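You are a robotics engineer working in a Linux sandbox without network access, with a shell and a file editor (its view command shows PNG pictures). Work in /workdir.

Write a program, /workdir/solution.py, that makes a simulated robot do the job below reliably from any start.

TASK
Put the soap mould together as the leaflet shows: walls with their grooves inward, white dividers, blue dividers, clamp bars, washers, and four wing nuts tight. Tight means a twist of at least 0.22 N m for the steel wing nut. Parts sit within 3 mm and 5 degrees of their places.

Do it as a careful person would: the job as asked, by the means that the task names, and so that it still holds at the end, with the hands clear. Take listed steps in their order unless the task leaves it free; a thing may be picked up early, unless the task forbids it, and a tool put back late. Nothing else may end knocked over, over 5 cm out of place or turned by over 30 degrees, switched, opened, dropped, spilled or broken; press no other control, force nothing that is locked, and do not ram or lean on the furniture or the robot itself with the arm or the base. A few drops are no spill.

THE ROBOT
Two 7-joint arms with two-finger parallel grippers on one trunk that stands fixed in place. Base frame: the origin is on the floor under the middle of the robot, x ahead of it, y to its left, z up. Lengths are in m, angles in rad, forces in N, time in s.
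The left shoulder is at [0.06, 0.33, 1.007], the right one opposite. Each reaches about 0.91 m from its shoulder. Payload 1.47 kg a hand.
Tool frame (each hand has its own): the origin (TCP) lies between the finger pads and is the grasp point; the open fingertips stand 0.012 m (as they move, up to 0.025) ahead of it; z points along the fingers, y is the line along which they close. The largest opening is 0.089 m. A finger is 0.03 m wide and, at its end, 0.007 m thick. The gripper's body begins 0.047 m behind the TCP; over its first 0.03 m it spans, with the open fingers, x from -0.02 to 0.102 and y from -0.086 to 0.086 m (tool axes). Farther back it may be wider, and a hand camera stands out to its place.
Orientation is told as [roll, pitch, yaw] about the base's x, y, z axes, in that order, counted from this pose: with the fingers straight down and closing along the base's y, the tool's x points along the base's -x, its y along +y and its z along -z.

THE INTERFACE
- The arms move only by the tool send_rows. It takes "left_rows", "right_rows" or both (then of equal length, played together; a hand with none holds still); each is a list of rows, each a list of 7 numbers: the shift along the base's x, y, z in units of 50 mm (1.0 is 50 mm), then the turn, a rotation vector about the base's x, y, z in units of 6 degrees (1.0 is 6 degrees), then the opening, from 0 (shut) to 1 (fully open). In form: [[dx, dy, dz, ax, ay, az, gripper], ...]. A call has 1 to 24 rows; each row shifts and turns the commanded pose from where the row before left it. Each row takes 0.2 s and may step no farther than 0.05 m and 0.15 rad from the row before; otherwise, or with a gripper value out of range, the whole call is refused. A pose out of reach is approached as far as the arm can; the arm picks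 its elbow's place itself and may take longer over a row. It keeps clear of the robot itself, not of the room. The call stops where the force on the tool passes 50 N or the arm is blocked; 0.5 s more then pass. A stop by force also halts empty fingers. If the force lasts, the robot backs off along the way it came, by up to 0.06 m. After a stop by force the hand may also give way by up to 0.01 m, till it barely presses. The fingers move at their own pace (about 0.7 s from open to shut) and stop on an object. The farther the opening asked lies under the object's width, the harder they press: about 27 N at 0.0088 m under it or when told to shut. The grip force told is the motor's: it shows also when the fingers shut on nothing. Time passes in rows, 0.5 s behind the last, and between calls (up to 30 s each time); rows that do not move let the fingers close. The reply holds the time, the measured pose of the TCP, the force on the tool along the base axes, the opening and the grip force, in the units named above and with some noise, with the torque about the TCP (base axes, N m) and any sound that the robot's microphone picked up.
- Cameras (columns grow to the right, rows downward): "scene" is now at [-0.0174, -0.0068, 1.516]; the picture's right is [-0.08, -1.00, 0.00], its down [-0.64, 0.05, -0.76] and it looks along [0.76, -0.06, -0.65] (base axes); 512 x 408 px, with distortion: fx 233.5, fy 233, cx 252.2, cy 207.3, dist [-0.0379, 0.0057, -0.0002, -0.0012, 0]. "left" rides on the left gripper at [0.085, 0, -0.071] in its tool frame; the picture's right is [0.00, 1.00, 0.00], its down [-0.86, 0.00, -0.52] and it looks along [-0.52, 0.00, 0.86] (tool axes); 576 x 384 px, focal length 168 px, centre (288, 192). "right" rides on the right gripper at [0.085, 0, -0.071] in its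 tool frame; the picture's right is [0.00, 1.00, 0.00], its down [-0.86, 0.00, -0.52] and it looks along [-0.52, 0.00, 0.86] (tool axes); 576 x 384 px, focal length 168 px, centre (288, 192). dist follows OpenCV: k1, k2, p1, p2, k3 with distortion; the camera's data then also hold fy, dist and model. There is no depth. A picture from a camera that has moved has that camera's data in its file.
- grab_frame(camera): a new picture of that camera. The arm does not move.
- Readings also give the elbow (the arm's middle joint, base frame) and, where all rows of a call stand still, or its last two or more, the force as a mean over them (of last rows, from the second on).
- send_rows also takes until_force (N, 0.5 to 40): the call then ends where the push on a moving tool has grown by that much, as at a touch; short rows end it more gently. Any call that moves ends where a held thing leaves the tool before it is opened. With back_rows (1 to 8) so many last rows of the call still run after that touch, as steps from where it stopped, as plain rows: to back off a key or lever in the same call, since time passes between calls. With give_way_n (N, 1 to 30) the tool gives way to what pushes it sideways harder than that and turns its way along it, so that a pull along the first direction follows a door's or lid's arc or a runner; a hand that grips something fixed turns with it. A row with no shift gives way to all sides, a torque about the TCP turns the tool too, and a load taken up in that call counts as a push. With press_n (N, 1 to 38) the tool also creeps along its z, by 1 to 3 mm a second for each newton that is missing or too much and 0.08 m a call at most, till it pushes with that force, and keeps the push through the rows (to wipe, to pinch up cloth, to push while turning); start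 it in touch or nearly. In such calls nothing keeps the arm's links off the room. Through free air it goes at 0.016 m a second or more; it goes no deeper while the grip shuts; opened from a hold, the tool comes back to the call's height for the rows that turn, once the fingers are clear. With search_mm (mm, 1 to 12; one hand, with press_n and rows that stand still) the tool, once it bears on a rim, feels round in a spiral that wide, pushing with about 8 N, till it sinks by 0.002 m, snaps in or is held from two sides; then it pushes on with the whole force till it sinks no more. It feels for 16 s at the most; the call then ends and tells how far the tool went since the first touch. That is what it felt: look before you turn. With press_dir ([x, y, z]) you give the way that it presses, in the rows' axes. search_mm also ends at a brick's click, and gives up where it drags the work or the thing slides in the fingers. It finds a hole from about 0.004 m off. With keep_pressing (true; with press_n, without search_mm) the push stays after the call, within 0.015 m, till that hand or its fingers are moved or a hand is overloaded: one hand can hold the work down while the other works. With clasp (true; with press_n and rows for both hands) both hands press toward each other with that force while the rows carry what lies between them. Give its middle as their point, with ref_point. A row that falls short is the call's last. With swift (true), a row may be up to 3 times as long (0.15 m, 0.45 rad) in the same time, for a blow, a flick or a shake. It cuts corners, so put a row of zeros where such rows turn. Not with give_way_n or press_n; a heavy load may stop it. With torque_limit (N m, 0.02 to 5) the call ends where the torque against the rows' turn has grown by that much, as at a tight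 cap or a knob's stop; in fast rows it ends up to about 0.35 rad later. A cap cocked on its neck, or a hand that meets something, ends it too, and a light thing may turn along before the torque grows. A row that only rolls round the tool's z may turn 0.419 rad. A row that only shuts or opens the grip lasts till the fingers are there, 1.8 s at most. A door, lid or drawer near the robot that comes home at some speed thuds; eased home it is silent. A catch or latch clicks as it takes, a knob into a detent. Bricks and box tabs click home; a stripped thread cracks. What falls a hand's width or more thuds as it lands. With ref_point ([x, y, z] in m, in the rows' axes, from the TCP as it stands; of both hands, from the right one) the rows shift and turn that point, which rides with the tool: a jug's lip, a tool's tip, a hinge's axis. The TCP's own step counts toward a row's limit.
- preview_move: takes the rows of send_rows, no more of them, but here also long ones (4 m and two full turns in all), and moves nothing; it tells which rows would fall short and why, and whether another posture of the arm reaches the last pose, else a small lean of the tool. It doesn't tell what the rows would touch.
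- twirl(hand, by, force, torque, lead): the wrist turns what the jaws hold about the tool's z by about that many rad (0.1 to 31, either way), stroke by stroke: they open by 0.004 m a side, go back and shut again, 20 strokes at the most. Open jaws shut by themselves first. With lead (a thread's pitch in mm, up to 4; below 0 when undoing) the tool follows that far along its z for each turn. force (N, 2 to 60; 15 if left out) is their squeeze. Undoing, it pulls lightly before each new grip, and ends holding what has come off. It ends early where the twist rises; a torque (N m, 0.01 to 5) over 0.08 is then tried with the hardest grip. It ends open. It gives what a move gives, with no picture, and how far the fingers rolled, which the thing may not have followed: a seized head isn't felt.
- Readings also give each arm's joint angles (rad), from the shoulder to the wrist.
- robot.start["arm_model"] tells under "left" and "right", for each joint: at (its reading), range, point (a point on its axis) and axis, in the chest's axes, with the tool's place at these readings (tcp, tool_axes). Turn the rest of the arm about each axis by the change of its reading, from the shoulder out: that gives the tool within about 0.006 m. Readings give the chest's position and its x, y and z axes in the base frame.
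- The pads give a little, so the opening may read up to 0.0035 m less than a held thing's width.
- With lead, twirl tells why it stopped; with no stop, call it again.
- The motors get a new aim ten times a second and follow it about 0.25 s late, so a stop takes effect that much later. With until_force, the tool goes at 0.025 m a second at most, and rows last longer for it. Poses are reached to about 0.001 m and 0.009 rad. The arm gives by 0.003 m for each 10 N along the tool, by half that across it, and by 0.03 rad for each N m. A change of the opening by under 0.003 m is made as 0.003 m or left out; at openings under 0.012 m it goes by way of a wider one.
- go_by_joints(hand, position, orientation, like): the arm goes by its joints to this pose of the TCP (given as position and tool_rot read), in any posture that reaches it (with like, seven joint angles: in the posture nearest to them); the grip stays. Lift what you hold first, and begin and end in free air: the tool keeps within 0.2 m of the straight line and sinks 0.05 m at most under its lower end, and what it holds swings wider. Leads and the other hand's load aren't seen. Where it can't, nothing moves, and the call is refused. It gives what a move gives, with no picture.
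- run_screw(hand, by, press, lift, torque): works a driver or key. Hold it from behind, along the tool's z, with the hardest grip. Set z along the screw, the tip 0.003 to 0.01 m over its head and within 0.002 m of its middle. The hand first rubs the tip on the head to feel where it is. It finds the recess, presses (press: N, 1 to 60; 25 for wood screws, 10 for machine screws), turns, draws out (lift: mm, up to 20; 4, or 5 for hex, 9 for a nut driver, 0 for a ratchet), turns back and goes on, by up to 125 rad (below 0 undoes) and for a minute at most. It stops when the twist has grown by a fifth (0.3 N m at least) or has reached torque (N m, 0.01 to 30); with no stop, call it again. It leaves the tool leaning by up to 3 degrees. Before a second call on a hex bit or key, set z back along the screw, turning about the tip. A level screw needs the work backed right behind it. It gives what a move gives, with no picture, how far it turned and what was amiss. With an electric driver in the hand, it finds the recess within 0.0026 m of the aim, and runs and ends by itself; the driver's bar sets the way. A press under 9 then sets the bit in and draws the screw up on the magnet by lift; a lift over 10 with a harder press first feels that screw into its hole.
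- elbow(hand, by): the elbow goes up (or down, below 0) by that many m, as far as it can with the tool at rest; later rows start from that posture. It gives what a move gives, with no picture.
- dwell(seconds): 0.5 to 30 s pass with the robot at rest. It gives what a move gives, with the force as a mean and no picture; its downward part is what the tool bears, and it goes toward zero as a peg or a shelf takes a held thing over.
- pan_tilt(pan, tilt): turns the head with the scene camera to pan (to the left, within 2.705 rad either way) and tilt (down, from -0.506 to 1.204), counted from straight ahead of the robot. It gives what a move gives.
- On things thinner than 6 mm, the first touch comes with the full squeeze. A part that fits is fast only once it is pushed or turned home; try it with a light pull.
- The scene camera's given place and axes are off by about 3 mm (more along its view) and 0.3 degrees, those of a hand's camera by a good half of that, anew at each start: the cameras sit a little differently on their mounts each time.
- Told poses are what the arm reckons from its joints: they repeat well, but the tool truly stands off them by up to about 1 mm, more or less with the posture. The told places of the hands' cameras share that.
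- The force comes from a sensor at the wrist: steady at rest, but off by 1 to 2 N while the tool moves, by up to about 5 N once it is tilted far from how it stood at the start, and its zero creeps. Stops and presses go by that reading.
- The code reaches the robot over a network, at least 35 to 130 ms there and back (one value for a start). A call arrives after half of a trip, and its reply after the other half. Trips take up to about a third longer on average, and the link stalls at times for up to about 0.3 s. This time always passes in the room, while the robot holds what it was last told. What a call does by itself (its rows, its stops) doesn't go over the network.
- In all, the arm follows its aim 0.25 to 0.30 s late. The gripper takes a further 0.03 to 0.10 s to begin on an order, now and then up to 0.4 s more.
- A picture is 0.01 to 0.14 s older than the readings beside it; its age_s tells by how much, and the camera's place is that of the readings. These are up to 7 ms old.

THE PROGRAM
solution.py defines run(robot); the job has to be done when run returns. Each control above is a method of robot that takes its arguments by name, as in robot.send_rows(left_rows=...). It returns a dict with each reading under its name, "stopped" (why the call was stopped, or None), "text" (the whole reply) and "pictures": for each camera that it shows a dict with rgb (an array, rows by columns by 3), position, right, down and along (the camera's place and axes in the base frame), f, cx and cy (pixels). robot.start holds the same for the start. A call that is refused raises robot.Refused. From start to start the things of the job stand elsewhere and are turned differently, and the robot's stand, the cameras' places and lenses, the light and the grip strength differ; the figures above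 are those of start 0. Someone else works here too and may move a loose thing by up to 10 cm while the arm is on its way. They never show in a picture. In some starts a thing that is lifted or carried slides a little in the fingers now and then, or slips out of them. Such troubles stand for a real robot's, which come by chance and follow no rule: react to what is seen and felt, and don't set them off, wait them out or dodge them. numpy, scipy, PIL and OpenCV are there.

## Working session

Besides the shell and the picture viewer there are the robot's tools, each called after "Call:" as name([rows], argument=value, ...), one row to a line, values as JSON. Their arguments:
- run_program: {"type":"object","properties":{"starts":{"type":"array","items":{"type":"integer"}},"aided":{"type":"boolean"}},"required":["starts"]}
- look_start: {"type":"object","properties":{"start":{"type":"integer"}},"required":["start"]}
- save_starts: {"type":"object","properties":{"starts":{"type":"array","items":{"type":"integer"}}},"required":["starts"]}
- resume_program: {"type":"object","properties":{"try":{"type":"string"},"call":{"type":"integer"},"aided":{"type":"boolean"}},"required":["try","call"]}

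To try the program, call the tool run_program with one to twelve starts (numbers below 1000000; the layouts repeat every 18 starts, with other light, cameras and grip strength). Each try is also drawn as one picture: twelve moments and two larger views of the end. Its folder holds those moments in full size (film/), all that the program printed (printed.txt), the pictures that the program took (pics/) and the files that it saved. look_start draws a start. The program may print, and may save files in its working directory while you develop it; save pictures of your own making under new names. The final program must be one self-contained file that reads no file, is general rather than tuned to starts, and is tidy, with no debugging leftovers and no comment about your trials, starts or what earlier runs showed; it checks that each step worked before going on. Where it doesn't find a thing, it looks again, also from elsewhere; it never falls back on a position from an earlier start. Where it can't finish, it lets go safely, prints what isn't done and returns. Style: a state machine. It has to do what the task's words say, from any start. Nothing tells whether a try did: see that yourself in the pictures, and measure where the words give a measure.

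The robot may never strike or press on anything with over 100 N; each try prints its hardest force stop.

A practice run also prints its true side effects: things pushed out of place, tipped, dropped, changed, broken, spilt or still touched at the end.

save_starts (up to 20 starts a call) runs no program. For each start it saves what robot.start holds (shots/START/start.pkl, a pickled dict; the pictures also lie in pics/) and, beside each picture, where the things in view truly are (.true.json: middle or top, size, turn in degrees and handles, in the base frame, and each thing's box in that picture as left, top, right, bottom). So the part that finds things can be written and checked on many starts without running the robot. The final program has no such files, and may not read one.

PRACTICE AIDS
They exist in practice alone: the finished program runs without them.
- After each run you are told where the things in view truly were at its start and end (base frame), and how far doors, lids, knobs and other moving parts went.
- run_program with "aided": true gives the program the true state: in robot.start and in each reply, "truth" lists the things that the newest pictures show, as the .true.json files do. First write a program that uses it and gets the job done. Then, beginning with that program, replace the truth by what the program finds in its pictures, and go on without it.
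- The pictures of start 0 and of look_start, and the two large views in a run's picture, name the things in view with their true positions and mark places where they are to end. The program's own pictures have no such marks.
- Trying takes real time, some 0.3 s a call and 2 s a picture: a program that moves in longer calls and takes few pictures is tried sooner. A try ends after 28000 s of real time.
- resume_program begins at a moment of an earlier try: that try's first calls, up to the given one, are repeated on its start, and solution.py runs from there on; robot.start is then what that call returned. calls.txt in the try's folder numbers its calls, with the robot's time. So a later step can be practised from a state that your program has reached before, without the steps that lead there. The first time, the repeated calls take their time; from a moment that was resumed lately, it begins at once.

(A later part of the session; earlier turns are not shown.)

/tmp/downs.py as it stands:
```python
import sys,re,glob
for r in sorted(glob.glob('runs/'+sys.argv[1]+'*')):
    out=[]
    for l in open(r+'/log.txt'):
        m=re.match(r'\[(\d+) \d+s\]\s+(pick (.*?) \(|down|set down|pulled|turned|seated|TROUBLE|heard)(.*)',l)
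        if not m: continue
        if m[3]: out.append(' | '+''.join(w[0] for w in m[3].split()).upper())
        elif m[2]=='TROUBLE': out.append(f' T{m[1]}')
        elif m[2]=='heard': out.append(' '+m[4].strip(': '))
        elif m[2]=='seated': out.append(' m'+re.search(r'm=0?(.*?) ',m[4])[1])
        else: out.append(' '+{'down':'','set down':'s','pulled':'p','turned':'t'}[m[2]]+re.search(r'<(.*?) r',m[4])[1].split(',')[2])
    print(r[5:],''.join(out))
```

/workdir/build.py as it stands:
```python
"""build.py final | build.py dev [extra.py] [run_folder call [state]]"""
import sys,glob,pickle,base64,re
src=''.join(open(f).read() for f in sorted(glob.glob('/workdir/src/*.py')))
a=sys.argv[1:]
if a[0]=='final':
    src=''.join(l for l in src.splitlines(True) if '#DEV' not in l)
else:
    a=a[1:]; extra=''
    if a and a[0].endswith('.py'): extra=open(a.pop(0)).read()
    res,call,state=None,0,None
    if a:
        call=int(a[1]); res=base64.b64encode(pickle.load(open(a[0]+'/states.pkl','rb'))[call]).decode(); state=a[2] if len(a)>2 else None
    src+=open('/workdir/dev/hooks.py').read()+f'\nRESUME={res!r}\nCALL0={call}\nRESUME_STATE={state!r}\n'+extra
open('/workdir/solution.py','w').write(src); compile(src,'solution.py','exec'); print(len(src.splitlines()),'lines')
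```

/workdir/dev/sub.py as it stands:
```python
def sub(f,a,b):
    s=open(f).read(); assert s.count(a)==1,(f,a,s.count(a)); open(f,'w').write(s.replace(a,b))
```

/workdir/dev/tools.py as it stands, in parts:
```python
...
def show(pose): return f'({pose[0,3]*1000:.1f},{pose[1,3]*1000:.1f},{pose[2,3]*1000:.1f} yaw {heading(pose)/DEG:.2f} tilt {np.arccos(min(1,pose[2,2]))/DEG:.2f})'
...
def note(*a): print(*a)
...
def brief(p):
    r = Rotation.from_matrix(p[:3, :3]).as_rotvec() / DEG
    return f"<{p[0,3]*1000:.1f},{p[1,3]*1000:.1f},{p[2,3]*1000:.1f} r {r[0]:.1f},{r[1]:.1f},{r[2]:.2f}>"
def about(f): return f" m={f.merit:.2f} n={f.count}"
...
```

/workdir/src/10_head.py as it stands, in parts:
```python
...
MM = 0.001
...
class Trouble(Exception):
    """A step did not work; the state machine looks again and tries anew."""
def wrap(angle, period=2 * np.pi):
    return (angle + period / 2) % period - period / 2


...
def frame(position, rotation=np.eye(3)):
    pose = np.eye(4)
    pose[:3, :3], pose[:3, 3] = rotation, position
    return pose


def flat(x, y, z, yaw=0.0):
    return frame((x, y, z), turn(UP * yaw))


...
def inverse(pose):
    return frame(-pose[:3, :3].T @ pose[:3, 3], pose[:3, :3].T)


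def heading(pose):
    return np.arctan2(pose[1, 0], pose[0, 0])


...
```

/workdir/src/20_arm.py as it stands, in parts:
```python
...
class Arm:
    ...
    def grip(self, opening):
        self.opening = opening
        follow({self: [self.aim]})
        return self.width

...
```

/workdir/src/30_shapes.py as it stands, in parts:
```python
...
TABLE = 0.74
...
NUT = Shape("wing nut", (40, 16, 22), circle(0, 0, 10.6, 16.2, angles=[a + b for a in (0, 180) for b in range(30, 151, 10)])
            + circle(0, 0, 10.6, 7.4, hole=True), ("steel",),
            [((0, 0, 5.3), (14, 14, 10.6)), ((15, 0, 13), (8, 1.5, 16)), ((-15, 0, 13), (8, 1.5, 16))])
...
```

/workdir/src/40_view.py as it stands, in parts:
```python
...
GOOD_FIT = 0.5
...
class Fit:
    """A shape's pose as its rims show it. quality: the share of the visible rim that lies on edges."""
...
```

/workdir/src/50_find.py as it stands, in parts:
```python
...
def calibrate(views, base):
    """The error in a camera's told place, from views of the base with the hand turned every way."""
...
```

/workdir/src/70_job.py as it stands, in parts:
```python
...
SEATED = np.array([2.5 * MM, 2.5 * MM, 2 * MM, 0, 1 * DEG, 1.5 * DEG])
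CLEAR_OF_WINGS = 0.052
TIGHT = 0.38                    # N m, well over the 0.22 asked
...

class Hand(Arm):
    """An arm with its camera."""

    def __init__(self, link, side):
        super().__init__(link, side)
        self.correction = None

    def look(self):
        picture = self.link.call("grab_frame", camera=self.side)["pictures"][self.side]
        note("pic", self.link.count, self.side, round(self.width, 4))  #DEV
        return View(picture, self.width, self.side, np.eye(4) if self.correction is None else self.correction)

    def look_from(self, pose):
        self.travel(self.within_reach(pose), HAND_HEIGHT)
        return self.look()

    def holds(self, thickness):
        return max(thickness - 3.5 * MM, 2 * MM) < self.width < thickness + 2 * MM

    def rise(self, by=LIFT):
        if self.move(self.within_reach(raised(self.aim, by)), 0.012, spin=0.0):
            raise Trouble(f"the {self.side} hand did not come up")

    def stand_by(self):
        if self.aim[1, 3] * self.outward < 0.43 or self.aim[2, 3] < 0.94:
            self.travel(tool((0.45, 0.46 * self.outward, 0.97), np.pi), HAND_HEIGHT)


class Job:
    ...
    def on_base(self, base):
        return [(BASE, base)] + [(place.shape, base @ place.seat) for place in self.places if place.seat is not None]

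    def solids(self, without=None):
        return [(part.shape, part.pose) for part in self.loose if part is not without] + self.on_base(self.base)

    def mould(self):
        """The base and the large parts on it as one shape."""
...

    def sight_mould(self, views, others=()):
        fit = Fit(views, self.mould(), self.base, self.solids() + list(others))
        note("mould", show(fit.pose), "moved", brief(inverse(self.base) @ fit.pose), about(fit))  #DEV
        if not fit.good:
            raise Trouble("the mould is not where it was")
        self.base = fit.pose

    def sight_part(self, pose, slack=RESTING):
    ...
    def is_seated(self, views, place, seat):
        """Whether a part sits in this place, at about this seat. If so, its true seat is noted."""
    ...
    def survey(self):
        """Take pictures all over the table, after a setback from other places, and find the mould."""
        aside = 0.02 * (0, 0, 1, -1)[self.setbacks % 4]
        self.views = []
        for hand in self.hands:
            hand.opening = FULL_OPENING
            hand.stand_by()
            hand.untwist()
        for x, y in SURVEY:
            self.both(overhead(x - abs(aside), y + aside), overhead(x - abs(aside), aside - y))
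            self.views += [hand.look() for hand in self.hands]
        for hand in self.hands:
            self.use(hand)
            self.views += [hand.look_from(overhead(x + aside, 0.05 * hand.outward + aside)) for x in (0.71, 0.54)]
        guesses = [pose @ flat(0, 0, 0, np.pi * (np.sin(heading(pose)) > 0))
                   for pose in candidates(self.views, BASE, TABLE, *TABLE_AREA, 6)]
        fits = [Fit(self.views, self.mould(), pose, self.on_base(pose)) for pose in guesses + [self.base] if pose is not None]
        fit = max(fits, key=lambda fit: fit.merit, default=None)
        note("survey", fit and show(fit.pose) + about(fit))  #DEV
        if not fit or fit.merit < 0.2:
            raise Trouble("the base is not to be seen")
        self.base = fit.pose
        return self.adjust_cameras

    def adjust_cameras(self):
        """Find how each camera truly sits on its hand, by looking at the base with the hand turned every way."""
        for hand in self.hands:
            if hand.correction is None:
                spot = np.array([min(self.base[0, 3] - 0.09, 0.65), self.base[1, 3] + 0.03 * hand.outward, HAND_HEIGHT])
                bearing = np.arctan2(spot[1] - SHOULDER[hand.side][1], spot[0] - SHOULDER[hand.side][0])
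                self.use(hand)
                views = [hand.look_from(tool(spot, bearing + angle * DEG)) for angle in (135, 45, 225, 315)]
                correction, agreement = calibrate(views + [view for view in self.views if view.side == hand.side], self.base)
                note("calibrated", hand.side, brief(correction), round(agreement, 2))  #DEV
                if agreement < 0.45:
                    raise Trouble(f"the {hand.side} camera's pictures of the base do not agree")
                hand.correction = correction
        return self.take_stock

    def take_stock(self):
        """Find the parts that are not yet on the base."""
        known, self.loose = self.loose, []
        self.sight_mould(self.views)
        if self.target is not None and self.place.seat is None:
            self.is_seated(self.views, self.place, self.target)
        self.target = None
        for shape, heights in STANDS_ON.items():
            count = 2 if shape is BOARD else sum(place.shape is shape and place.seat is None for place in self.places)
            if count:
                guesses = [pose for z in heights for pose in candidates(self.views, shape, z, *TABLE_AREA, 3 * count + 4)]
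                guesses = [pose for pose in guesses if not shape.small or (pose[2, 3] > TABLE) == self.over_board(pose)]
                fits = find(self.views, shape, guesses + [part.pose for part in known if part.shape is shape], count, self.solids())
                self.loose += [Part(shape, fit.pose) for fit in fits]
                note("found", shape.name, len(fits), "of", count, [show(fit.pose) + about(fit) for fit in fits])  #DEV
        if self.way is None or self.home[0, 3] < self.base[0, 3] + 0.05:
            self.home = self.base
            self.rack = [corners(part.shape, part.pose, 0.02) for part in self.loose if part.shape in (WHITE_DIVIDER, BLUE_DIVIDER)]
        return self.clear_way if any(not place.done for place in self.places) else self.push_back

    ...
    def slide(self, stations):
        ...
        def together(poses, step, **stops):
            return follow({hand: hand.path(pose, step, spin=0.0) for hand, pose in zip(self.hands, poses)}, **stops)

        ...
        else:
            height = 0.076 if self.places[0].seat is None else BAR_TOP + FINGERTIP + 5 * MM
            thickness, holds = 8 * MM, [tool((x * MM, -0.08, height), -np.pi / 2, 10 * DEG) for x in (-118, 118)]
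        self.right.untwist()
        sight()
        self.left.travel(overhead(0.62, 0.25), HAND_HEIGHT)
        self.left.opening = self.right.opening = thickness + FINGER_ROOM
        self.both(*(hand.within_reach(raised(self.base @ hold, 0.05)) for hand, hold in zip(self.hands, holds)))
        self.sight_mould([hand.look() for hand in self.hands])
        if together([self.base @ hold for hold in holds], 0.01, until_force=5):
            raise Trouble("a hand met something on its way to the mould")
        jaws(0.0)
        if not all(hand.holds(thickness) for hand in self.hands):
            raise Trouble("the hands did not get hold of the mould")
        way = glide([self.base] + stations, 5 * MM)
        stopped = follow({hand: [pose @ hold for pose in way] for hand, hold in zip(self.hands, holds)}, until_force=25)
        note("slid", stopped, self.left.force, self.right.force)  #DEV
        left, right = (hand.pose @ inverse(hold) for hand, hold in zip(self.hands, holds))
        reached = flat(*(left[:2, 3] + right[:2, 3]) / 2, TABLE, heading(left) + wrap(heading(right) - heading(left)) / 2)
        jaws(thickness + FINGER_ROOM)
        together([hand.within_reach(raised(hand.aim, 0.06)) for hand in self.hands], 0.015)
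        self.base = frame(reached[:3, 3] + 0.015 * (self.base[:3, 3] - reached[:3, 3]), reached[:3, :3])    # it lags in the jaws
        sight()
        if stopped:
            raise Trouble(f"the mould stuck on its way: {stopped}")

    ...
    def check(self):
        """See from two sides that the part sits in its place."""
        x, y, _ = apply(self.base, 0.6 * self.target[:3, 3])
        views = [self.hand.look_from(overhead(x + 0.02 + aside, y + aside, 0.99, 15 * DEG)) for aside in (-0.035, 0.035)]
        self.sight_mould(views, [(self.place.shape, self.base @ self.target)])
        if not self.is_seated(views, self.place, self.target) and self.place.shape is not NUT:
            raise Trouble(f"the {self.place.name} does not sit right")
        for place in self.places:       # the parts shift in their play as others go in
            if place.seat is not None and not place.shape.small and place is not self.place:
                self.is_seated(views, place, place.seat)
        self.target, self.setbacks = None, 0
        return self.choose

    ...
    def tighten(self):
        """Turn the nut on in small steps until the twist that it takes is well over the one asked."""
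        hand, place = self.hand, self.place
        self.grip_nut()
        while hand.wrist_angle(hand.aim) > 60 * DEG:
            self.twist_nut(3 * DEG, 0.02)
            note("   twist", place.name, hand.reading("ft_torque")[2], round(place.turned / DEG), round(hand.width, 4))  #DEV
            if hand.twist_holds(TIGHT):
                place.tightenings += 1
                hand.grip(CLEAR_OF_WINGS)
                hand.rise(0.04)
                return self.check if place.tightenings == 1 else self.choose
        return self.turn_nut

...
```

View /tmp/o.png

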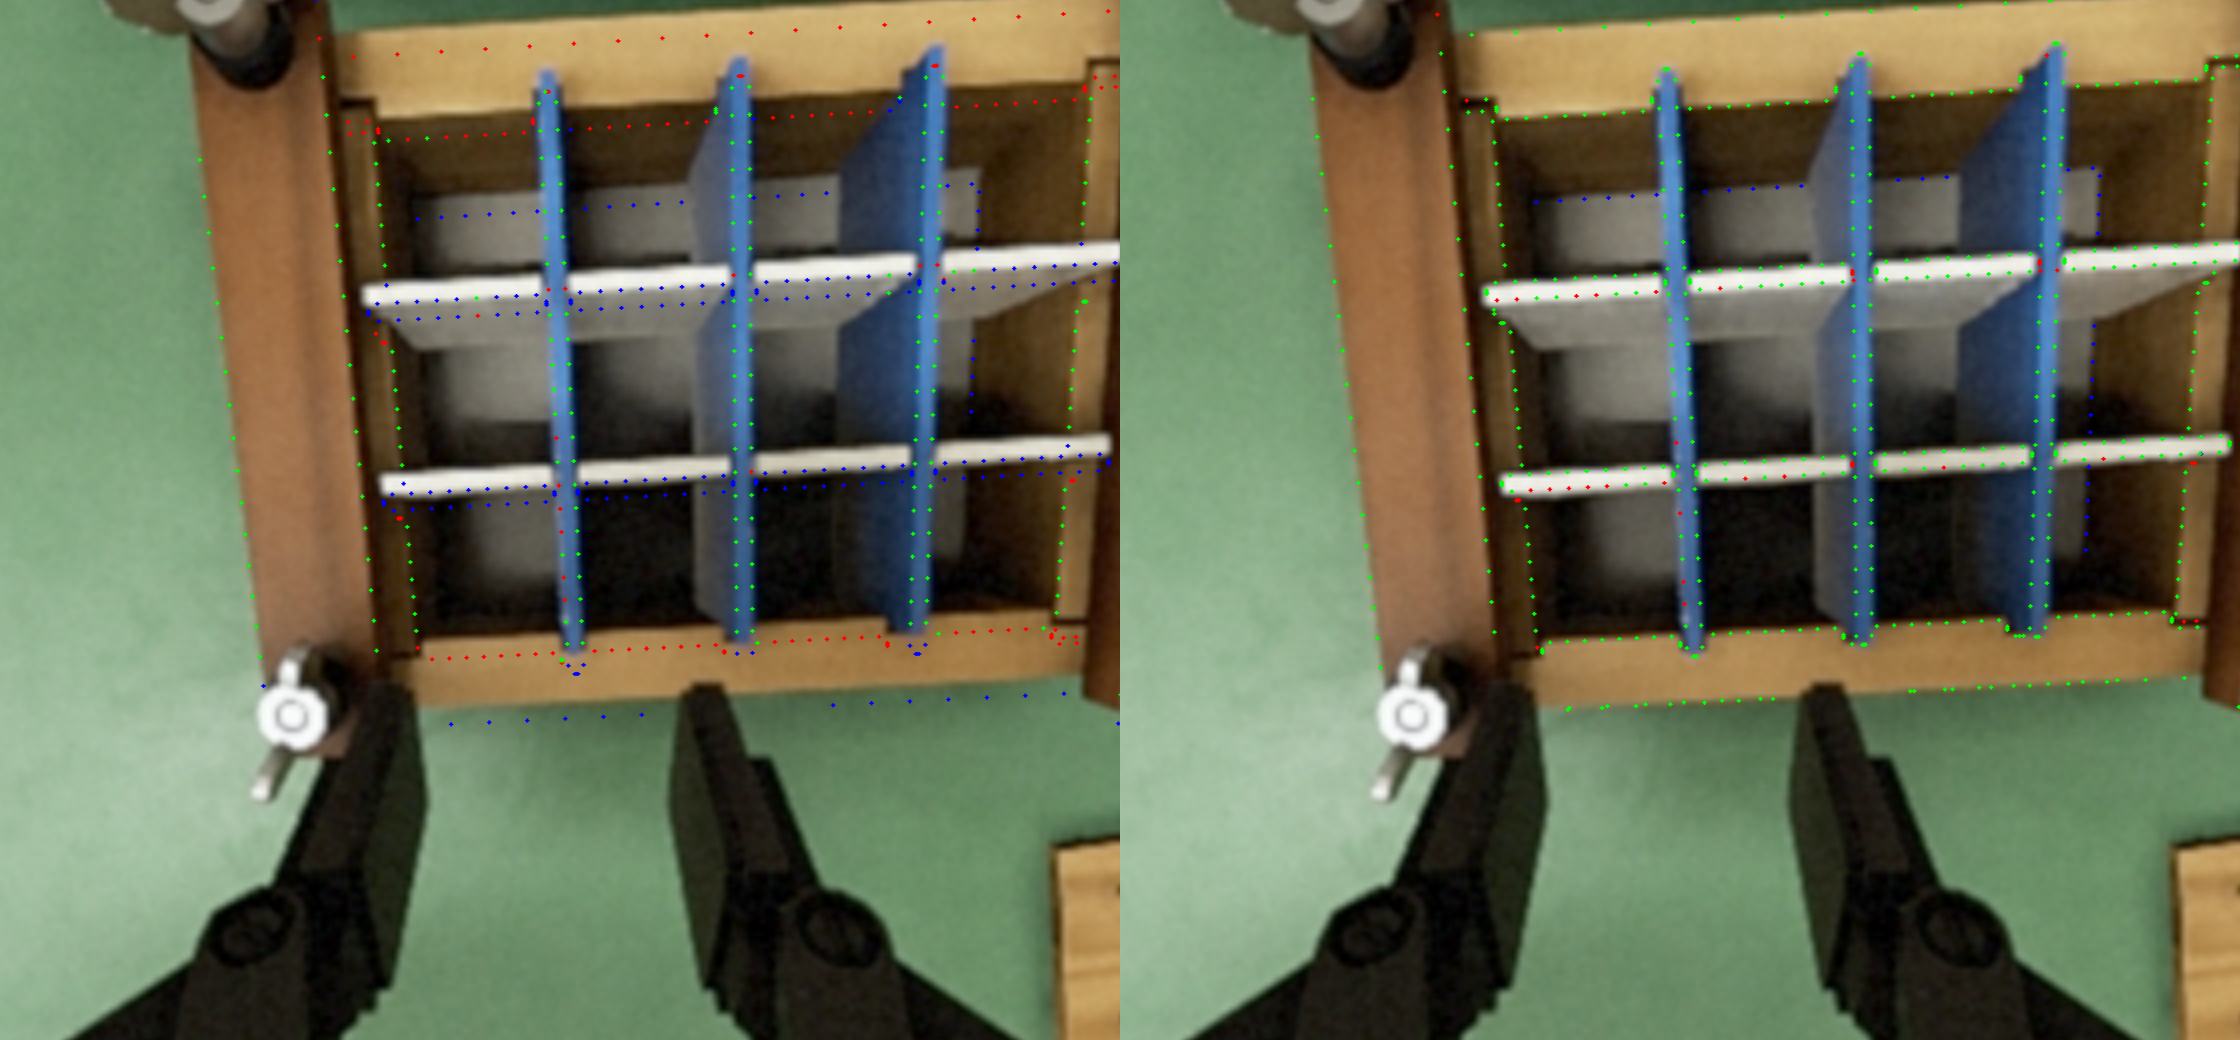

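```bash
cd /workdir && cat > /tmp/e.py <<'E'
exec(open('dev/sub.py').read())
f='src/70_job.py'
sub(f,'''    def sight_mould(self, views, others=()):
        fit = Fit(views, self.mould(), self.base, self.solids() + list(others))
        note("mould", show(fit.pose), "moved", brief(inverse(self.base) @ fit.pose), about(fit))  #DEV
        if not fit.good:
            raise Trouble("the mould is not where it was")
        self.base = fit.pose
''','''    def seek_mould(self, views, guesses=(), others=()):
        """The mould's best fit, from guesses or around where it was. Use one hand's views: the arms' reckonings differ."""
        fits = []
        for pose in [*guesses, *([] if self.base is None else [self.base @ flat(x, y, 0) for x, y in NEARBY])]:
            fits.append(Fit(views, self.mould(), pose, [*self.on_base(pose), *others]))
            if min(fits[-1].shares) > GOOD_FIT:
                break
        note("   seeds", len(fits)) if len(fits) > 1 else None  #DEV
        return max(fits, key=lambda fit: fit.merit, default=None)

    def sight_mould(self, views, others=()):
        fit = self.seek_mould(views, others=[(part.shape, part.pose) for part in self.loose] + list(others))
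        note("mould", show(fit.pose), "moved", brief(inverse(self.base) @ fit.pose), about(fit))  #DEV
        if not fit.good:
            raise Trouble("the mould is not where it was")
        self.base = fit.pose
        return fit.pose

    def views_of(self, hand):
        return [view for view in self.views if view.side == hand.side]
''')
sub(f,'''        fits = [Fit(self.views, self.mould(), pose, self.on_base(pose)) for pose in guesses + [self.base] if pose is not None]
        fit = max(fits, key=lambda fit: fit.merit, default=None)
''','''        fit = self.seek_mould(self.views_of(self.hands[self.setbacks % 2]), guesses)
''')
sub(f,'''calibrate(views + [view for view in self.views if view.side == hand.side], self.base)''','''calibrate(views + self.views_of(hand), self.base)''')
sub(f,'''        self.sight_mould(self.views)
        if self.target''','''        sightings = {hand.side: self.sight_mould(self.views_of(hand)) for hand in self.hands}
        self.base = midway(*sightings.values())
        for view in self.views:
            view.pose = frame(self.base[:3, 3] - sightings[view.side][:3, 3]) @ view.pose
        if self.target''')
sub(f,'''        self.sight_mould([hand.look() for hand in self.hands])
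        if together([self.base @ hold for hold in holds], 0.01, until_force=5):
''','''        sightings = [self.sight_mould([hand.look()]) for hand in self.hands]
        self.base = midway(*sightings)
        holds = [inverse(self.base) @ sighting @ hold for sighting, hold in zip(sightings, holds)]
        if together([self.base @ hold for hold in holds], 0.01, until_force=5):
''')
sub(f,'''        left, right = (hand.pose @ inverse(hold) for hand, hold in zip(self.hands, holds))
        reached = flat(*(left[:2, 3] + right[:2, 3]) / 2, TABLE, heading(left) + wrap(heading(right) - heading(left)) / 2)
''','''        self.base = midway(*(hand.pose @ inverse(hold) for hand, hold in zip(self.hands, holds)))
''')
sub(f,'''        self.base = frame(reached[:3, 3] + 0.015 * (self.base[:3, 3] - reached[:3, 3]), reached[:3, :3])    # it lags in the jaws
''','')
sub(f,'''CLEAR_OF_WINGS = ''','''NEARBY = sorted(itertools.product(np.arange(-2, 3) * 7 * MM, repeat=2), key=np.linalg.norm)
CLEAR_OF_WINGS = ''')
sub(f,'''class Hand(Arm):''','''def midway(first, second):
    """The pose on the table between two others."""
    return flat(*(first[:2, 3] + second[:2, 3]) / 2, TABLE, heading(first) + wrap(heading(second) - heading(first)) / 2)


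class Hand(Arm):''')
sub(f,'''        if not self.is_seated(views, self.place, self.target) and self.place.shape is not NUT:''','''        if not self.is_seated(views, self.place, self.target):''')
sub(f,'''                place.tightenings += 1
                hand.grip(CLEAR_OF_WINGS)
                hand.rise(0.04)
                return self.check if place.tightenings == 1 else self.choose
''','''                if place.turned < 4 * 2 * np.pi:
                    raise Trouble(f"the {place.name} jams before it is down")
                place.tightenings += 1
                hand.grip(CLEAR_OF_WINGS)
                hand.rise(0.04)
                self.target, self.setbacks = None, 0
                return self.choose
''')
E
python /tmp/e.py; python build.py dev
for r in runs/01[678]*; do python - "$r" <<'E'
import sys,re
L=open(sys.argv[1]+'/log.txt').read().splitlines()
n=0; out=[]
for l in L:
    if 'gripped' in l: n+=1
    if '] pick ' in l: nm=re.search(r'pick (.*?) \(',l)[1]
    if 'left the tool' in l or 'slipped' in l: out.append(f'SLIP {n} {nm}')
    if 'not where it was' in l and 'mould' not in l: out.append(f'moved {n+1} {nm}')
print(sys.argv[1],n,out)
E
done; grep -h "twist" runs/01[678]*/log.txt | grep -v untwist | awk '{print $(NF-1)}' | sort -n | sed -n '1,4p;$p'
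```

```text
1441 lines
runs/016_start18 28 ['moved 16 washer', 'moved 17 washer', 'moved 18 washer', 'moved 19 washer', 'moved 20 washer', 'moved 21 washer', 'moved 23 washer', 'moved 24 washer', 'moved 25 washer', 'moved 26 washer', 'moved 27 washer', 'moved 28 washer', 'moved 29 washer']
runs/016_start19 12 ['moved 9 short wall', 'moved 10 short wall', 'moved 11 short wall', 'moved 12 short wall', 'moved 13 short wall']
runs/016_start20 14 []
runs/016_start27 21 ['moved 16 washer', 'moved 17 washer', 'moved 18 washer', 'moved 19 washer', 'moved 20 washer', 'moved 21 washer', 'moved 22 washer']
runs/017_start38 14 ['moved 14 blue divider']
runs/017_start39 22 ['SLIP 5 short wall']
runs/017_start40 30 []
runs/017_start41 10 []
runs/017_start42 16 ['SLIP 12 blue divider']
runs/017_start43 10 ['moved 11 white divider']
runs/018_start44 22 []
runs/018_start45 23 ['moved 9 white divider', 'moved 11 blue divider', 'moved 13 clamp bar', 'SLIP 13 clamp bar']
runs/018_start46 4 ['moved 2 clamp bar', 'SLIP 3 clamp bar']
runs/018_start47 22 []
1199
1201
1205
1208
2197
```

```bash
cd /workdir && for r in runs/01[678]*; do echo $r $(grep -h "  twist" $r/log.txt | awk '{k=$4 $5; v[k]=$(NF-1)} END{for(k in v) printf "%s:%s ",k,v[k]}'); done; grep -n "twist.* 1199 \|twist.* 120[0-9] " runs/01[678]*/log.txt | head
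```

```text
runs/016_start18
runs/016_start19
runs/016_start20
runs/016_start27
runs/017_start38
runs/017_start39 nearleft:2197 nearright:1992 farleft:2038 farright:1983
runs/017_start40
runs/017_start41
runs/017_start42
runs/017_start43
runs/018_start44 nearleft:2008 nearright:2000 farleft:2050 farright:1988
runs/018_start45 nearleft:1998 nearright:1985 farleft:2020 farright:1991
runs/018_start46
runs/018_start47 nearleft:1977 nearright:2147 farleft:2022 farright:1985
runs/017_start39/log.txt:490:[474 835s]    twist far right wing nut 0.05 1199 0.0152
runs/017_start39/log.txt:491:[475 836s]    twist far right wing nut 0.06 1201 0.0152
runs/017_start39/log.txt:492:[476 837s]    twist far right wing nut 0.04 1205 0.0152
runs/017_start39/log.txt:493:[477 838s]    twist far right wing nut 0.06 1208 0.0152
```

Call:
run_program(starts=[48,49,50,51,52,53], aided=true)

```text
start 48: the program ran to its end; ended at 1719 s after 891 calls; force stops 0; side effects: none; picture: runs/019_start48/film.png
truly, at the start (base frame, m): mould base middle [0.735, -0.038, 0.789], turned -90.0 degrees; long mould wall middle [0.666, 0.164, 0.762], turned 176.0 degrees; short mould wall middle [0.78, 0.277, 0.762], turned 170.0 degrees; clamp bar middle [0.499, -0.057, 0.747], turned -106.0 degrees; long mould wall middle [0.645, 0.225, 0.762], turned 179.0 degrees; short mould wall middle [0.78, 0.35, 0.762], turned -158.0 degrees; clamp bar middle [0.587, -0.019, 0.747], turned -92.0 degrees; long white divider middle [0.776, -0.267, 0.775], turned -15.0 degrees; long white divider middle [0.765, -0.306, 0.775], turned -15.0 degrees; short blue divider middle [0.755, -0.344, 0.775], turned -15.0 degrees; short blue divider middle [0.744, -0.383, 0.775], turned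 -15.0 degrees; short blue divider middle [0.734, -0.422, 0.775], turned -15.0 degrees; thick washer middle [0.542, 0.338, 0.752], turned -90.0 degrees; thick washer middle [0.6, 0.338, 0.752], turned -90.0 degrees; thick washer middle [0.543, 0.278, 0.752], turned -90.0 degrees; thick washer middle [0.601, 0.278, 0.752], turned -90.0 degrees
truly, at the end (base frame, m): mould base middle [0.733, -0.038, 0.789], turned -90.0 degrees; long mould wall middle [0.653, -0.037, 0.782], turned -90.0 degrees; short mould wall middle [0.734, -0.137, 0.782], turned 0.0 degrees; clamp bar middle [0.734, -0.155, 0.812], turned -180.0 degrees; long mould wall middle [0.814, -0.037, 0.782], turned 90.0 degrees; short mould wall middle [0.734, 0.063, 0.782], turned -180.0 degrees; clamp bar middle [0.733, 0.08, 0.812], turned -180.0 degrees; long white divider middle [0.71, -0.037, 0.787], turned 90.0 degrees; long white divider middle [0.758, -0.037, 0.787], turned 90.0 degrees; short blue divider middle [0.734, -0.085, 0.787], turned 0.0 degrees; short blue divider middle [0.734, 0.01, 0.787], turned 0.0 degrees; short blue divider middle [0.734, -0.037, 0.787], turned 0.0 degrees; thick washer middle [0.812, 0.08, 0.824], turned -120.0 degrees; thick washer middle [0.814, -0.155, 0.824], turned -119.0 degrees; thick washer middle [0.653, 0.08, 0.824], turned -120.0 degrees; thick washer middle [0.654, -0.156, 0.824], turned -148.0 degrees
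Setback: the clamp bar is not where it was.
The mould is together and its four wing nuts are tight.

start 49: the program ran to its end; ended at 1821 s after 957 calls; force stops 0; side effects: none; picture: runs/019_start49/film.png
truly, at the start (base frame, m): mould base middle [0.732, -0.069, 0.789], turned -88.0 degrees; long mould wall middle [0.718, 0.146, 0.762], turned -175.0 degrees; short mould wall middle [0.792, 0.279, 0.762], turned 170.0 degrees; clamp bar middle [0.505, -0.118, 0.747], turned -97.0 degrees; long mould wall middle [0.729, 0.216, 0.762], turned 175.0 degrees; short mould wall middle [0.817, 0.354, 0.762], turned 175.0 degrees; clamp bar middle [0.569, -0.093, 0.747], turned -88.0 degrees; long white divider middle [0.773, -0.283, 0.775], turned -18.0 degrees; long white divider middle [0.76, -0.321, 0.775], turned -18.0 degrees; short blue divider middle [0.748, -0.36, 0.775], turned -18.0 degrees; short blue divider middle [0.736, -0.398, 0.775], turned -18.0 degrees; short blue divider middle [0.724, -0.436, 0.775], turned -18.0 degrees; thick washer middle [0.578, 0.392, 0.752], turned -96.0 degrees; thick washer middle [0.636, 0.386, 0.752], turned -96.0 degrees; thick washer middle [0.572, 0.332, 0.752], turned -96.0 degrees; thick washer middle [0.63, 0.326, 0.752], turned -96.0 degrees
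truly, at the end (base frame, m): mould base middle [0.733, -0.071, 0.789], turned -88.0 degrees; long mould wall middle [0.653, -0.073, 0.782], turned -88.0 degrees; short mould wall middle [0.737, -0.171, 0.782], turned 2.0 degrees; clamp bar middle [0.728, 0.047, 0.812], turned -178.0 degrees; long mould wall middle [0.813, -0.068, 0.782], turned 92.0 degrees; short mould wall middle [0.729, 0.029, 0.782], turned -178.0 degrees; clamp bar middle [0.738, -0.189, 0.812], turned -178.0 degrees; long white divider middle [0.757, -0.07, 0.787], turned 92.0 degrees; long white divider middle [0.709, -0.072, 0.787], turned 92.0 degrees; short blue divider middle [0.735, -0.118, 0.787], turned 2.0 degrees; short blue divider middle [0.731, -0.022, 0.787], turned 2.0 degrees; short blue divider middle [0.733, -0.07, 0.787], turned 2.0 degrees; thick washer middle [0.648, 0.044, 0.824], turned -125.0 degrees; thick washer middle [0.658, -0.191, 0.824], turned -155.0 degrees; thick washer middle [0.818, -0.185, 0.824], turned -125.0 degrees; thick washer middle [0.807, 0.051, 0.824], turned -125.0 degrees
Setback: the clamp bar did not come up.
Setback: the clamp bar is not where it was.
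The mould is together and its four wing nuts are tight.

start 50: the program ran to its end; ended at 1544 s after 822 calls; force stops 0; side effects: none; picture: runs/019_start50/film.png
truly, at the start (base frame, m): mould base middle [0.746, -0.031, 0.789], turned -88.0 degrees; long mould wall middle [0.688, 0.165, 0.762], turned 176.0 degrees; short mould wall middle [0.725, 0.275, 0.762], turned -174.0 degrees; clamp bar middle [0.498, -0.099, 0.747], turned -106.0 degrees; long mould wall middle [0.719, 0.22, 0.762], turned -179.0 degrees; short mould wall middle [0.854, 0.348, 0.762], turned -158.0 degrees; clamp bar middle [0.596, -0.051, 0.747], turned -88.0 degrees; long white divider middle [0.746, -0.238, 0.775], turned 3.0 degrees; long white divider middle [0.748, -0.278, 0.775], turned 3.0 degrees; short blue divider middle [0.749, -0.318, 0.775], turned 3.0 degrees; short blue divider middle [0.751, -0.358, 0.775], turned 3.0 degrees; short blue divider middle [0.753, -0.398, 0.775], turned 3.0 degrees; thick washer middle [0.528, 0.362, 0.752], turned -66.0 degrees; thick washer middle [0.581, 0.386, 0.752], turned -66.0 degrees; thick washer middle [0.553, 0.307, 0.752], turned -66.0 degrees; thick washer middle [0.606, 0.331, 0.752], turned -66.0 degrees
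truly, at the end (base frame, m): mould base middle [0.744, -0.032, 0.789], turned -88.0 degrees; long mould wall middle [0.664, -0.035, 0.782], turned -88.0 degrees; short mould wall middle [0.748, -0.133, 0.782], turned 2.0 degrees; clamp bar middle [0.748, -0.149, 0.812], turned -178.0 degrees; long mould wall middle [0.824, -0.03, 0.782], turned 92.0 degrees; short mould wall middle [0.741, 0.067, 0.783], turned -178.0 degrees; clamp bar middle [0.741, 0.085, 0.812], turned -178.0 degrees; long white divider middle [0.72, -0.033, 0.787], turned 92.0 degrees; long white divider middle [0.768, -0.032, 0.787], turned 92.0 degrees; short blue divider middle [0.744, -0.033, 0.787], turned 2.0 degrees; short blue divider middle [0.743, 0.015, 0.787], turned 2.0 degrees; short blue divider middle [0.746, -0.08, 0.787], turned 2.0 degrees; thick washer middle [0.669, -0.153, 0.824], turned -126.0 degrees; thick washer middle [0.66, 0.083, 0.824], turned -95.0 degrees; thick washer middle [0.82, 0.088, 0.824], turned -95.0 degrees; thick washer middle [0.828, -0.148, 0.824], turned -95.0 degrees
Setback: the blue divider is not where it was.
The mould is together and its four wing nuts are tight.

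start 51: the program ran to its end; ended at 1606 s after 842 calls; force stops 0; side effects: none; picture: runs/019_start51/film.png
truly, at the start (base frame, m): mould base middle [0.769, -0.064, 0.789], turned -90.0 degrees; long mould wall middle [0.689, 0.163, 0.762], turned -174.0 degrees; short mould wall middle [0.813, 0.281, 0.762], turned -178.0 degrees; clamp bar middle [0.482, -0.024, 0.747], turned -81.0 degrees; long mould wall middle [0.664, 0.218, 0.762], turned 178.0 degrees; short mould wall middle [0.802, 0.346, 0.762], turned 171.0 degrees; clamp bar middle [0.619, -0.146, 0.747], turned -89.0 degrees; long white divider middle [0.773, -0.297, 0.775], turned -20.0 degrees; long white divider middle [0.76, -0.335, 0.775], turned -20.0 degrees; short blue divider middle [0.746, -0.372, 0.775], turned -20.0 degrees; short blue divider middle [0.718, -0.447, 0.775], turned -20.0 degrees; thick washer middle [0.563, 0.366, 0.752], turned -104.0 degrees; thick washer middle [0.62, 0.352, 0.752], turned -104.0 degrees; thick washer middle [0.549, 0.308, 0.752], turned -104.0 degrees; thick washer middle [0.606, 0.294, 0.752], turned -104.0 degrees; steel wing nut middle [0.493, -0.29, 0.759], turned -45.0 degrees
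truly, at the end (base frame, m): mould base middle [0.769, -0.065, 0.789], turned -89.0 degrees; long mould wall middle [0.688, -0.066, 0.782], turned -89.0 degrees; short mould wall middle [0.767, 0.035, 0.782], turned -179.0 degrees; clamp bar middle [0.77, -0.183, 0.812], turned -179.0 degrees; long mould wall middle [0.849, -0.064, 0.782], turned 91.0 degrees; short mould wall middle [0.77, -0.165, 0.782], turned 1.0 degrees; clamp bar middle [0.767, 0.053, 0.812], turned -180.0 degrees; long white divider middle [0.792, -0.064, 0.787], turned 91.0 degrees; long white divider middle [0.744, -0.065, 0.787], turned 91.0 degrees; short blue divider middle [0.769, -0.112, 0.787], turned 1.0 degrees; short blue divider middle [0.767, -0.017, 0.787], turned 1.0 degrees; short blue divider middle [0.768, -0.065, 0.787], turned 1.0 degrees; thick washer middle [0.687, 0.051, 0.824], turned -134.0 degrees; thick washer middle [0.851, -0.182, 0.824], turned -132.0 degrees; thick washer middle [0.847, 0.053, 0.824], turned -144.0 degrees; thick washer middle [0.691, -0.184, 0.824], turned -163.0 degrees
The mould is together and its four wing nuts are tight.

start 52: the program ran to its end; ended at 1489 s after 818 calls; force stops 0; side effects: none; picture: runs/019_start52/film.png
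truly, at the start (base frame, m): mould base middle [0.774, -0.055, 0.789], turned -82.0 degrees; long mould wall middle [0.679, 0.144, 0.762], turned -178.0 degrees; short mould wall middle [0.716, 0.274, 0.762], turned 173.0 degrees; clamp bar middle [0.483, -0.009, 0.747], turned -79.0 degrees; long mould wall middle [0.729, 0.211, 0.762], turned -177.0 degrees; short mould wall middle [0.733, 0.366, 0.762], turned -172.0 degrees; clamp bar middle [0.58, -0.022, 0.747], turned -92.0 degrees; long white divider middle [0.749, -0.285, 0.775], turned 11.0 degrees; long white divider middle [0.757, -0.324, 0.775], turned 11.0 degrees; short blue divider middle [0.765, -0.363, 0.775], turned 11.0 degrees; short blue divider middle [0.772, -0.403, 0.775], turned 11.0 degrees; short blue divider middle [0.78, -0.442, 0.775], turned 11.0 degrees; thick washer middle [0.486, 0.264, 0.752], turned -82.0 degrees; thick washer middle [0.544, 0.272, 0.752], turned -82.0 degrees; thick washer middle [0.494, 0.204, 0.752], turned -82.0 degrees; thick washer middle [0.552, 0.212, 0.752], turned -82.0 degrees
truly, at the end (base frame, m): mould base middle [0.773, -0.052, 0.789], turned -81.0 degrees; long mould wall middle [0.693, -0.064, 0.782], turned -81.0 degrees; short mould wall middle [0.789, -0.151, 0.782], turned 9.0 degrees; clamp bar middle [0.755, 0.065, 0.812], turned -171.0 degrees; long mould wall middle [0.853, -0.041, 0.782], turned 99.0 degrees; short mould wall middle [0.758, 0.047, 0.782], turned -172.0 degrees; clamp bar middle [0.791, -0.169, 0.812], turned -171.0 degrees; long white divider middle [0.797, -0.049, 0.787], turned 99.0 degrees; long white divider middle [0.75, -0.056, 0.787], turned 99.0 degrees; short blue divider middle [0.773, -0.053, 0.787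], turned 8.0 degrees; short blue divider middle [0.766, -0.005, 0.787], turned 8.0 degrees; short blue divider middle [0.781, -0.1, 0.787], turned 8.0 degrees; thick washer middle [0.712, -0.182, 0.824], turned -132.0 degrees; thick washer middle [0.834, 0.077, 0.824], turned -104.0 degrees; thick washer middle [0.87, -0.156, 0.824], turned -104.0 degrees; steel wing nut middle [0.87, -0.157, 0.839], turned 130.0 degrees
The mould is together and its four wing nuts are tight.

start 53: the program ran to its end; ended at 1508 s after 854 calls; force stops 0; side effects: none; picture: runs/019_start53/film.png
truly, at the start (base frame, m): mould base middle [0.768, -0.028, 0.789], turned -88.0 degrees; long mould wall middle [0.717, 0.172, 0.762], turned -179.0 degrees; short mould wall middle [0.76, 0.27, 0.762], turned 177.0 degrees; clamp bar middle [0.492, -0.086, 0.747], turned -105.0 degrees; long mould wall middle [0.645, 0.224, 0.762], turned 178.0 degrees; short mould wall middle [0.736, 0.318, 0.762], turned 170.0 degrees; clamp bar middle [0.578, -0.066, 0.747], turned -82.0 degrees; long white divider middle [0.731, -0.237, 0.775], turned -3.0 degrees; long white divider middle [0.729, -0.277, 0.775], turned -3.0 degrees; short blue divider middle [0.727, -0.317, 0.775], turned -3.0 degrees; short blue divider middle [0.726, -0.357, 0.775], turned -3.0 degrees; short blue divider middle [0.724, -0.397, 0.775], turned -3.0 degrees; thick washer middle [0.559, 0.392, 0.752], turned -118.0 degrees; thick washer middle [0.61, 0.364, 0.752], turned -118.0 degrees; thick washer middle [0.531, 0.339, 0.752], turned -118.0 degrees; thick washer middle [0.582, 0.311, 0.752], turned -118.0 degrees
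truly, at the end (base frame, m): mould base middle [0.766, -0.027, 0.789], turned -89.0 degrees; long mould wall middle [0.685, -0.028, 0.782], turned -89.0 degrees; short mould wall middle [0.764, 0.075, 0.782], turned -179.0 degrees; clamp bar middle [0.769, -0.144, 0.812], turned -179.0 degrees; long mould wall middle [0.847, -0.024, 0.782], turned 91.0 degrees; short mould wall middle [0.769, -0.126, 0.782], turned 1.0 degrees; clamp bar middle [0.764, 0.092, 0.812], turned -179.0 degrees; long white divider middle [0.742, -0.026, 0.787], turned 91.0 degrees; long white divider middle [0.79, -0.025, 0.787], turned 91.0 degrees; short blue divider middle [0.767, -0.073, 0.787], turned 1.0 degrees; short blue divider middle [0.766, -0.025, 0.787], turned 1.0 degrees; short blue divider middle [0.765, 0.023, 0.787], turned 1.0 degrees; thick washer middle [0.684, 0.09, 0.824], turned -142.0 degrees; thick washer middle [0.689, -0.146, 0.824], turned -171.0 degrees; thick washer middle [0.849, -0.142, 0.824], turned -141.0 degrees; thick washer middle [0.844, 0.093, 0.824], turned -140.0 degrees
The mould is together and its four wing nuts are tight.
```

```bash
cd /workdir; python /tmp/downs.py 019; grep -h "seeds" runs/019*/log.txt | head -20; for r in runs/019*; do grep -h "TROUBLE" -B3 $r/log.txt | cut -c1-170; done
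```

```text
019_start48  | CB T55 | CB s0.2 | CB s-0.1 | LW 0.2 m.93 | LW 0.6 m.95 | SW 0.4 m.92 | SW 0.6 m.98 | WD 0.5 m.78 | WD 0.3 m.91 | BD 0.3 m.95 | BD 0.3 m.84 | BD 0.5 m.92 | CB 0.5 m.92 | CB 0.6 m.87 | W 0.9 m.84 | W 0.6 m.87 | W 19.9 0.7 m.82 | W 0.8 m.97 | WN 10.3 8.4 t7.4 p7.4 | WN 8.1 t7.3 p7.3 | WN 8.2 t7.5 p7.4 | WN 8.1 t7.3 p7.3
019_start49  | LW s-0.3 | CB T72 | CB s-0.4 | CB s0.0 | LW 0.2 m.93 | LW 0.5 m.94 | SW 0.5 m.93 | SW 0.3 m.98 | WD 0.2 m.73 | WD 0.3 m.88 | BD 0.5 m.91 | BD 0.4 m.91 | BD 0.3 m.92 | CB T366 | CB 4.9 m.90 | CB 0.6 m.82 | W 0.8 m.93 | W 0.8 m.83 | W 0.8 m.65 | W 18.6 19.9 0.8 m.88 | WN 8.3 t7.5 p7.6 | WN 10.0 10.8 8.0 t7.3 p7.3 | WN 8.3 t7.5 p7.5 | WN 10.4 10.9 10.8 8.0 t7.3 p7.6
019_start50  | CB s-0.0 | CB s-0.1 | LW 0.3 m.92 | LW 0.6 m.91 | SW 0.2 m.92 | SW 0.0 m.89 | WD 0.3 m.77 | WD 0.1 m.88 | BD 0.5 m.95 | BD T228 | BD 0.6 m.95 | BD 0.3 m.92 | CB 0.3 m.92 | CB 0.5 m.90 | W 1.1 m.83 | W 1.1 m.79 | W 0.8 m.73 | W 1.0 m.87 | WN 8.3 t7.7 p7.7 | WN 7.8 t7.1 p7.1 | WN 8.3 t7.5 p7.5 | WN 8.4 t7.5 p7.5
019_start51  | LW s0.1 | CB s-0.4 | CB s-0.2 | LW 0.2 m.88 | LW 0.3 m.92 | SW 3.0 m.82 | SW 0.5 m.98 | WD 5.6 m.74 | WD 0.6 m.80 | BD 0.7 m.96 | BD 6.1 m.95 | BD 0.4 m.91 | CB 3.9 m.83 | CB 0.7 m.80 | W 0.7 m.94 | W 19.1 1.0 m.75 | W 0.6 m.71 | W 1.0 m.90 | WN 11.1 9.9 11.0 11.0 t7.4 p7.3 | WN 10.5 10.1 10.6 9.6 t6.6 p6.7 | WN 10.7 8.2 t7.4 p7.4 | WN 10.7 7.9 t7.2 p7.2
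019_start52  | LW s-0.1 | CB s0.3 | CB s0.2 | LW 0.6 m.86 | LW 0.4 m.86 | SW 0.7 m.89 | SW 0.3 m.98 | WD 0.3 m.76 | WD 0.1 m.89 | BD 0.5 m.95 | BD 0.1 m.90 | BD -0.3 m.92 | CB 0.3 m.87 | CB 0.4 m.81 | W 0.7 m.86 | W 0.9 m.74 | W 1.1 m.69 | W 0.9 m.87 | WN 7.8 t7.3 p7.4 | WN 7.7 t7.1 p7.1 | WN 10.0 10.6 10.3 10.4 t6.7 p6.8 | WN 7.7 t7.2 p7.2
019_start53  | CB s-0.3 | CB s-0.2 | LW 0.2 m.91 | LW 0.6 m.94 | SW 0.5 m.96 | SW -0.0 m.98 | WD 0.1 m.78 | WD 0.4 m.84 | BD 0.3 m.78 | BD 0.6 m.69 | BD 0.3 m.92 | CB 0.2 m.89 | CB 4.1 m.82 | W 0.9 m.76 | W 0.9 m.73 | W 19.7 19.5 0.8 m.81 | W 0.8 m.86 | WN 10.4 10.9 11.0 10.9 t10.9 p15.4 10.8 t7.7 p7.6 | WN 8.4 t7.2 p7.3 | WN 7.9 t7.3 p7.4 | WN 10.1 10.8 7.8 t7.4 p7.3
[27 40s]    seeds 6
[174 355s]    seeds 2
[53 125s]   seen <0.6,0.6,0.0 r 0.0,0.0,0.10>  m=0.98 n=96
[55 127s] pic 55 right 0.0448
[55 127s]   seen <0.0,-2.3,0.0 r 0.0,0.0,-0.36>  m=0.00 n=96
[55 127s] TROUBLE the clamp bar is not where it was
[69 158s]   seen <-0.0,0.0,0.0 r 0.0,0.0,0.11>  m=0.83 n=96
[71 161s]   gripped 0.032 <0.1,0.8,-0.5 r 0.1,0.0,0.02> [-0.2, 0.3, 0.5]
[72 162s]   stop: stopped in row 5 (right hand): the held thing left the tool; the commanded pose is now the measured one
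[72 162s] TROUBLE the clamp bar did not come up
--
[364 736s]   seen <0.4,0.7,0.0 r 0.0,0.0,0.09>  m=0.95 n=96
[366 738s] pic 366 right 0.0452
[366 738s]   seen <-0.8,3.9,0.0 r 0.0,0.0,1.10>  m=0.00 n=96
[366 738s] TROUBLE the clamp bar is not where it was
[226 433s]   seen <1.4,2.0,0.0 r 0.0,0.0,0.06>  m=0.57 n=54
[228 435s] pic 228 right 0.0172
[228 435s]   seen <0.1,0.6,0.0 r 0.0,0.0,0.49>  m=0.36 n=54
[228 435s] TROUBLE the blue divider is not where it was
```

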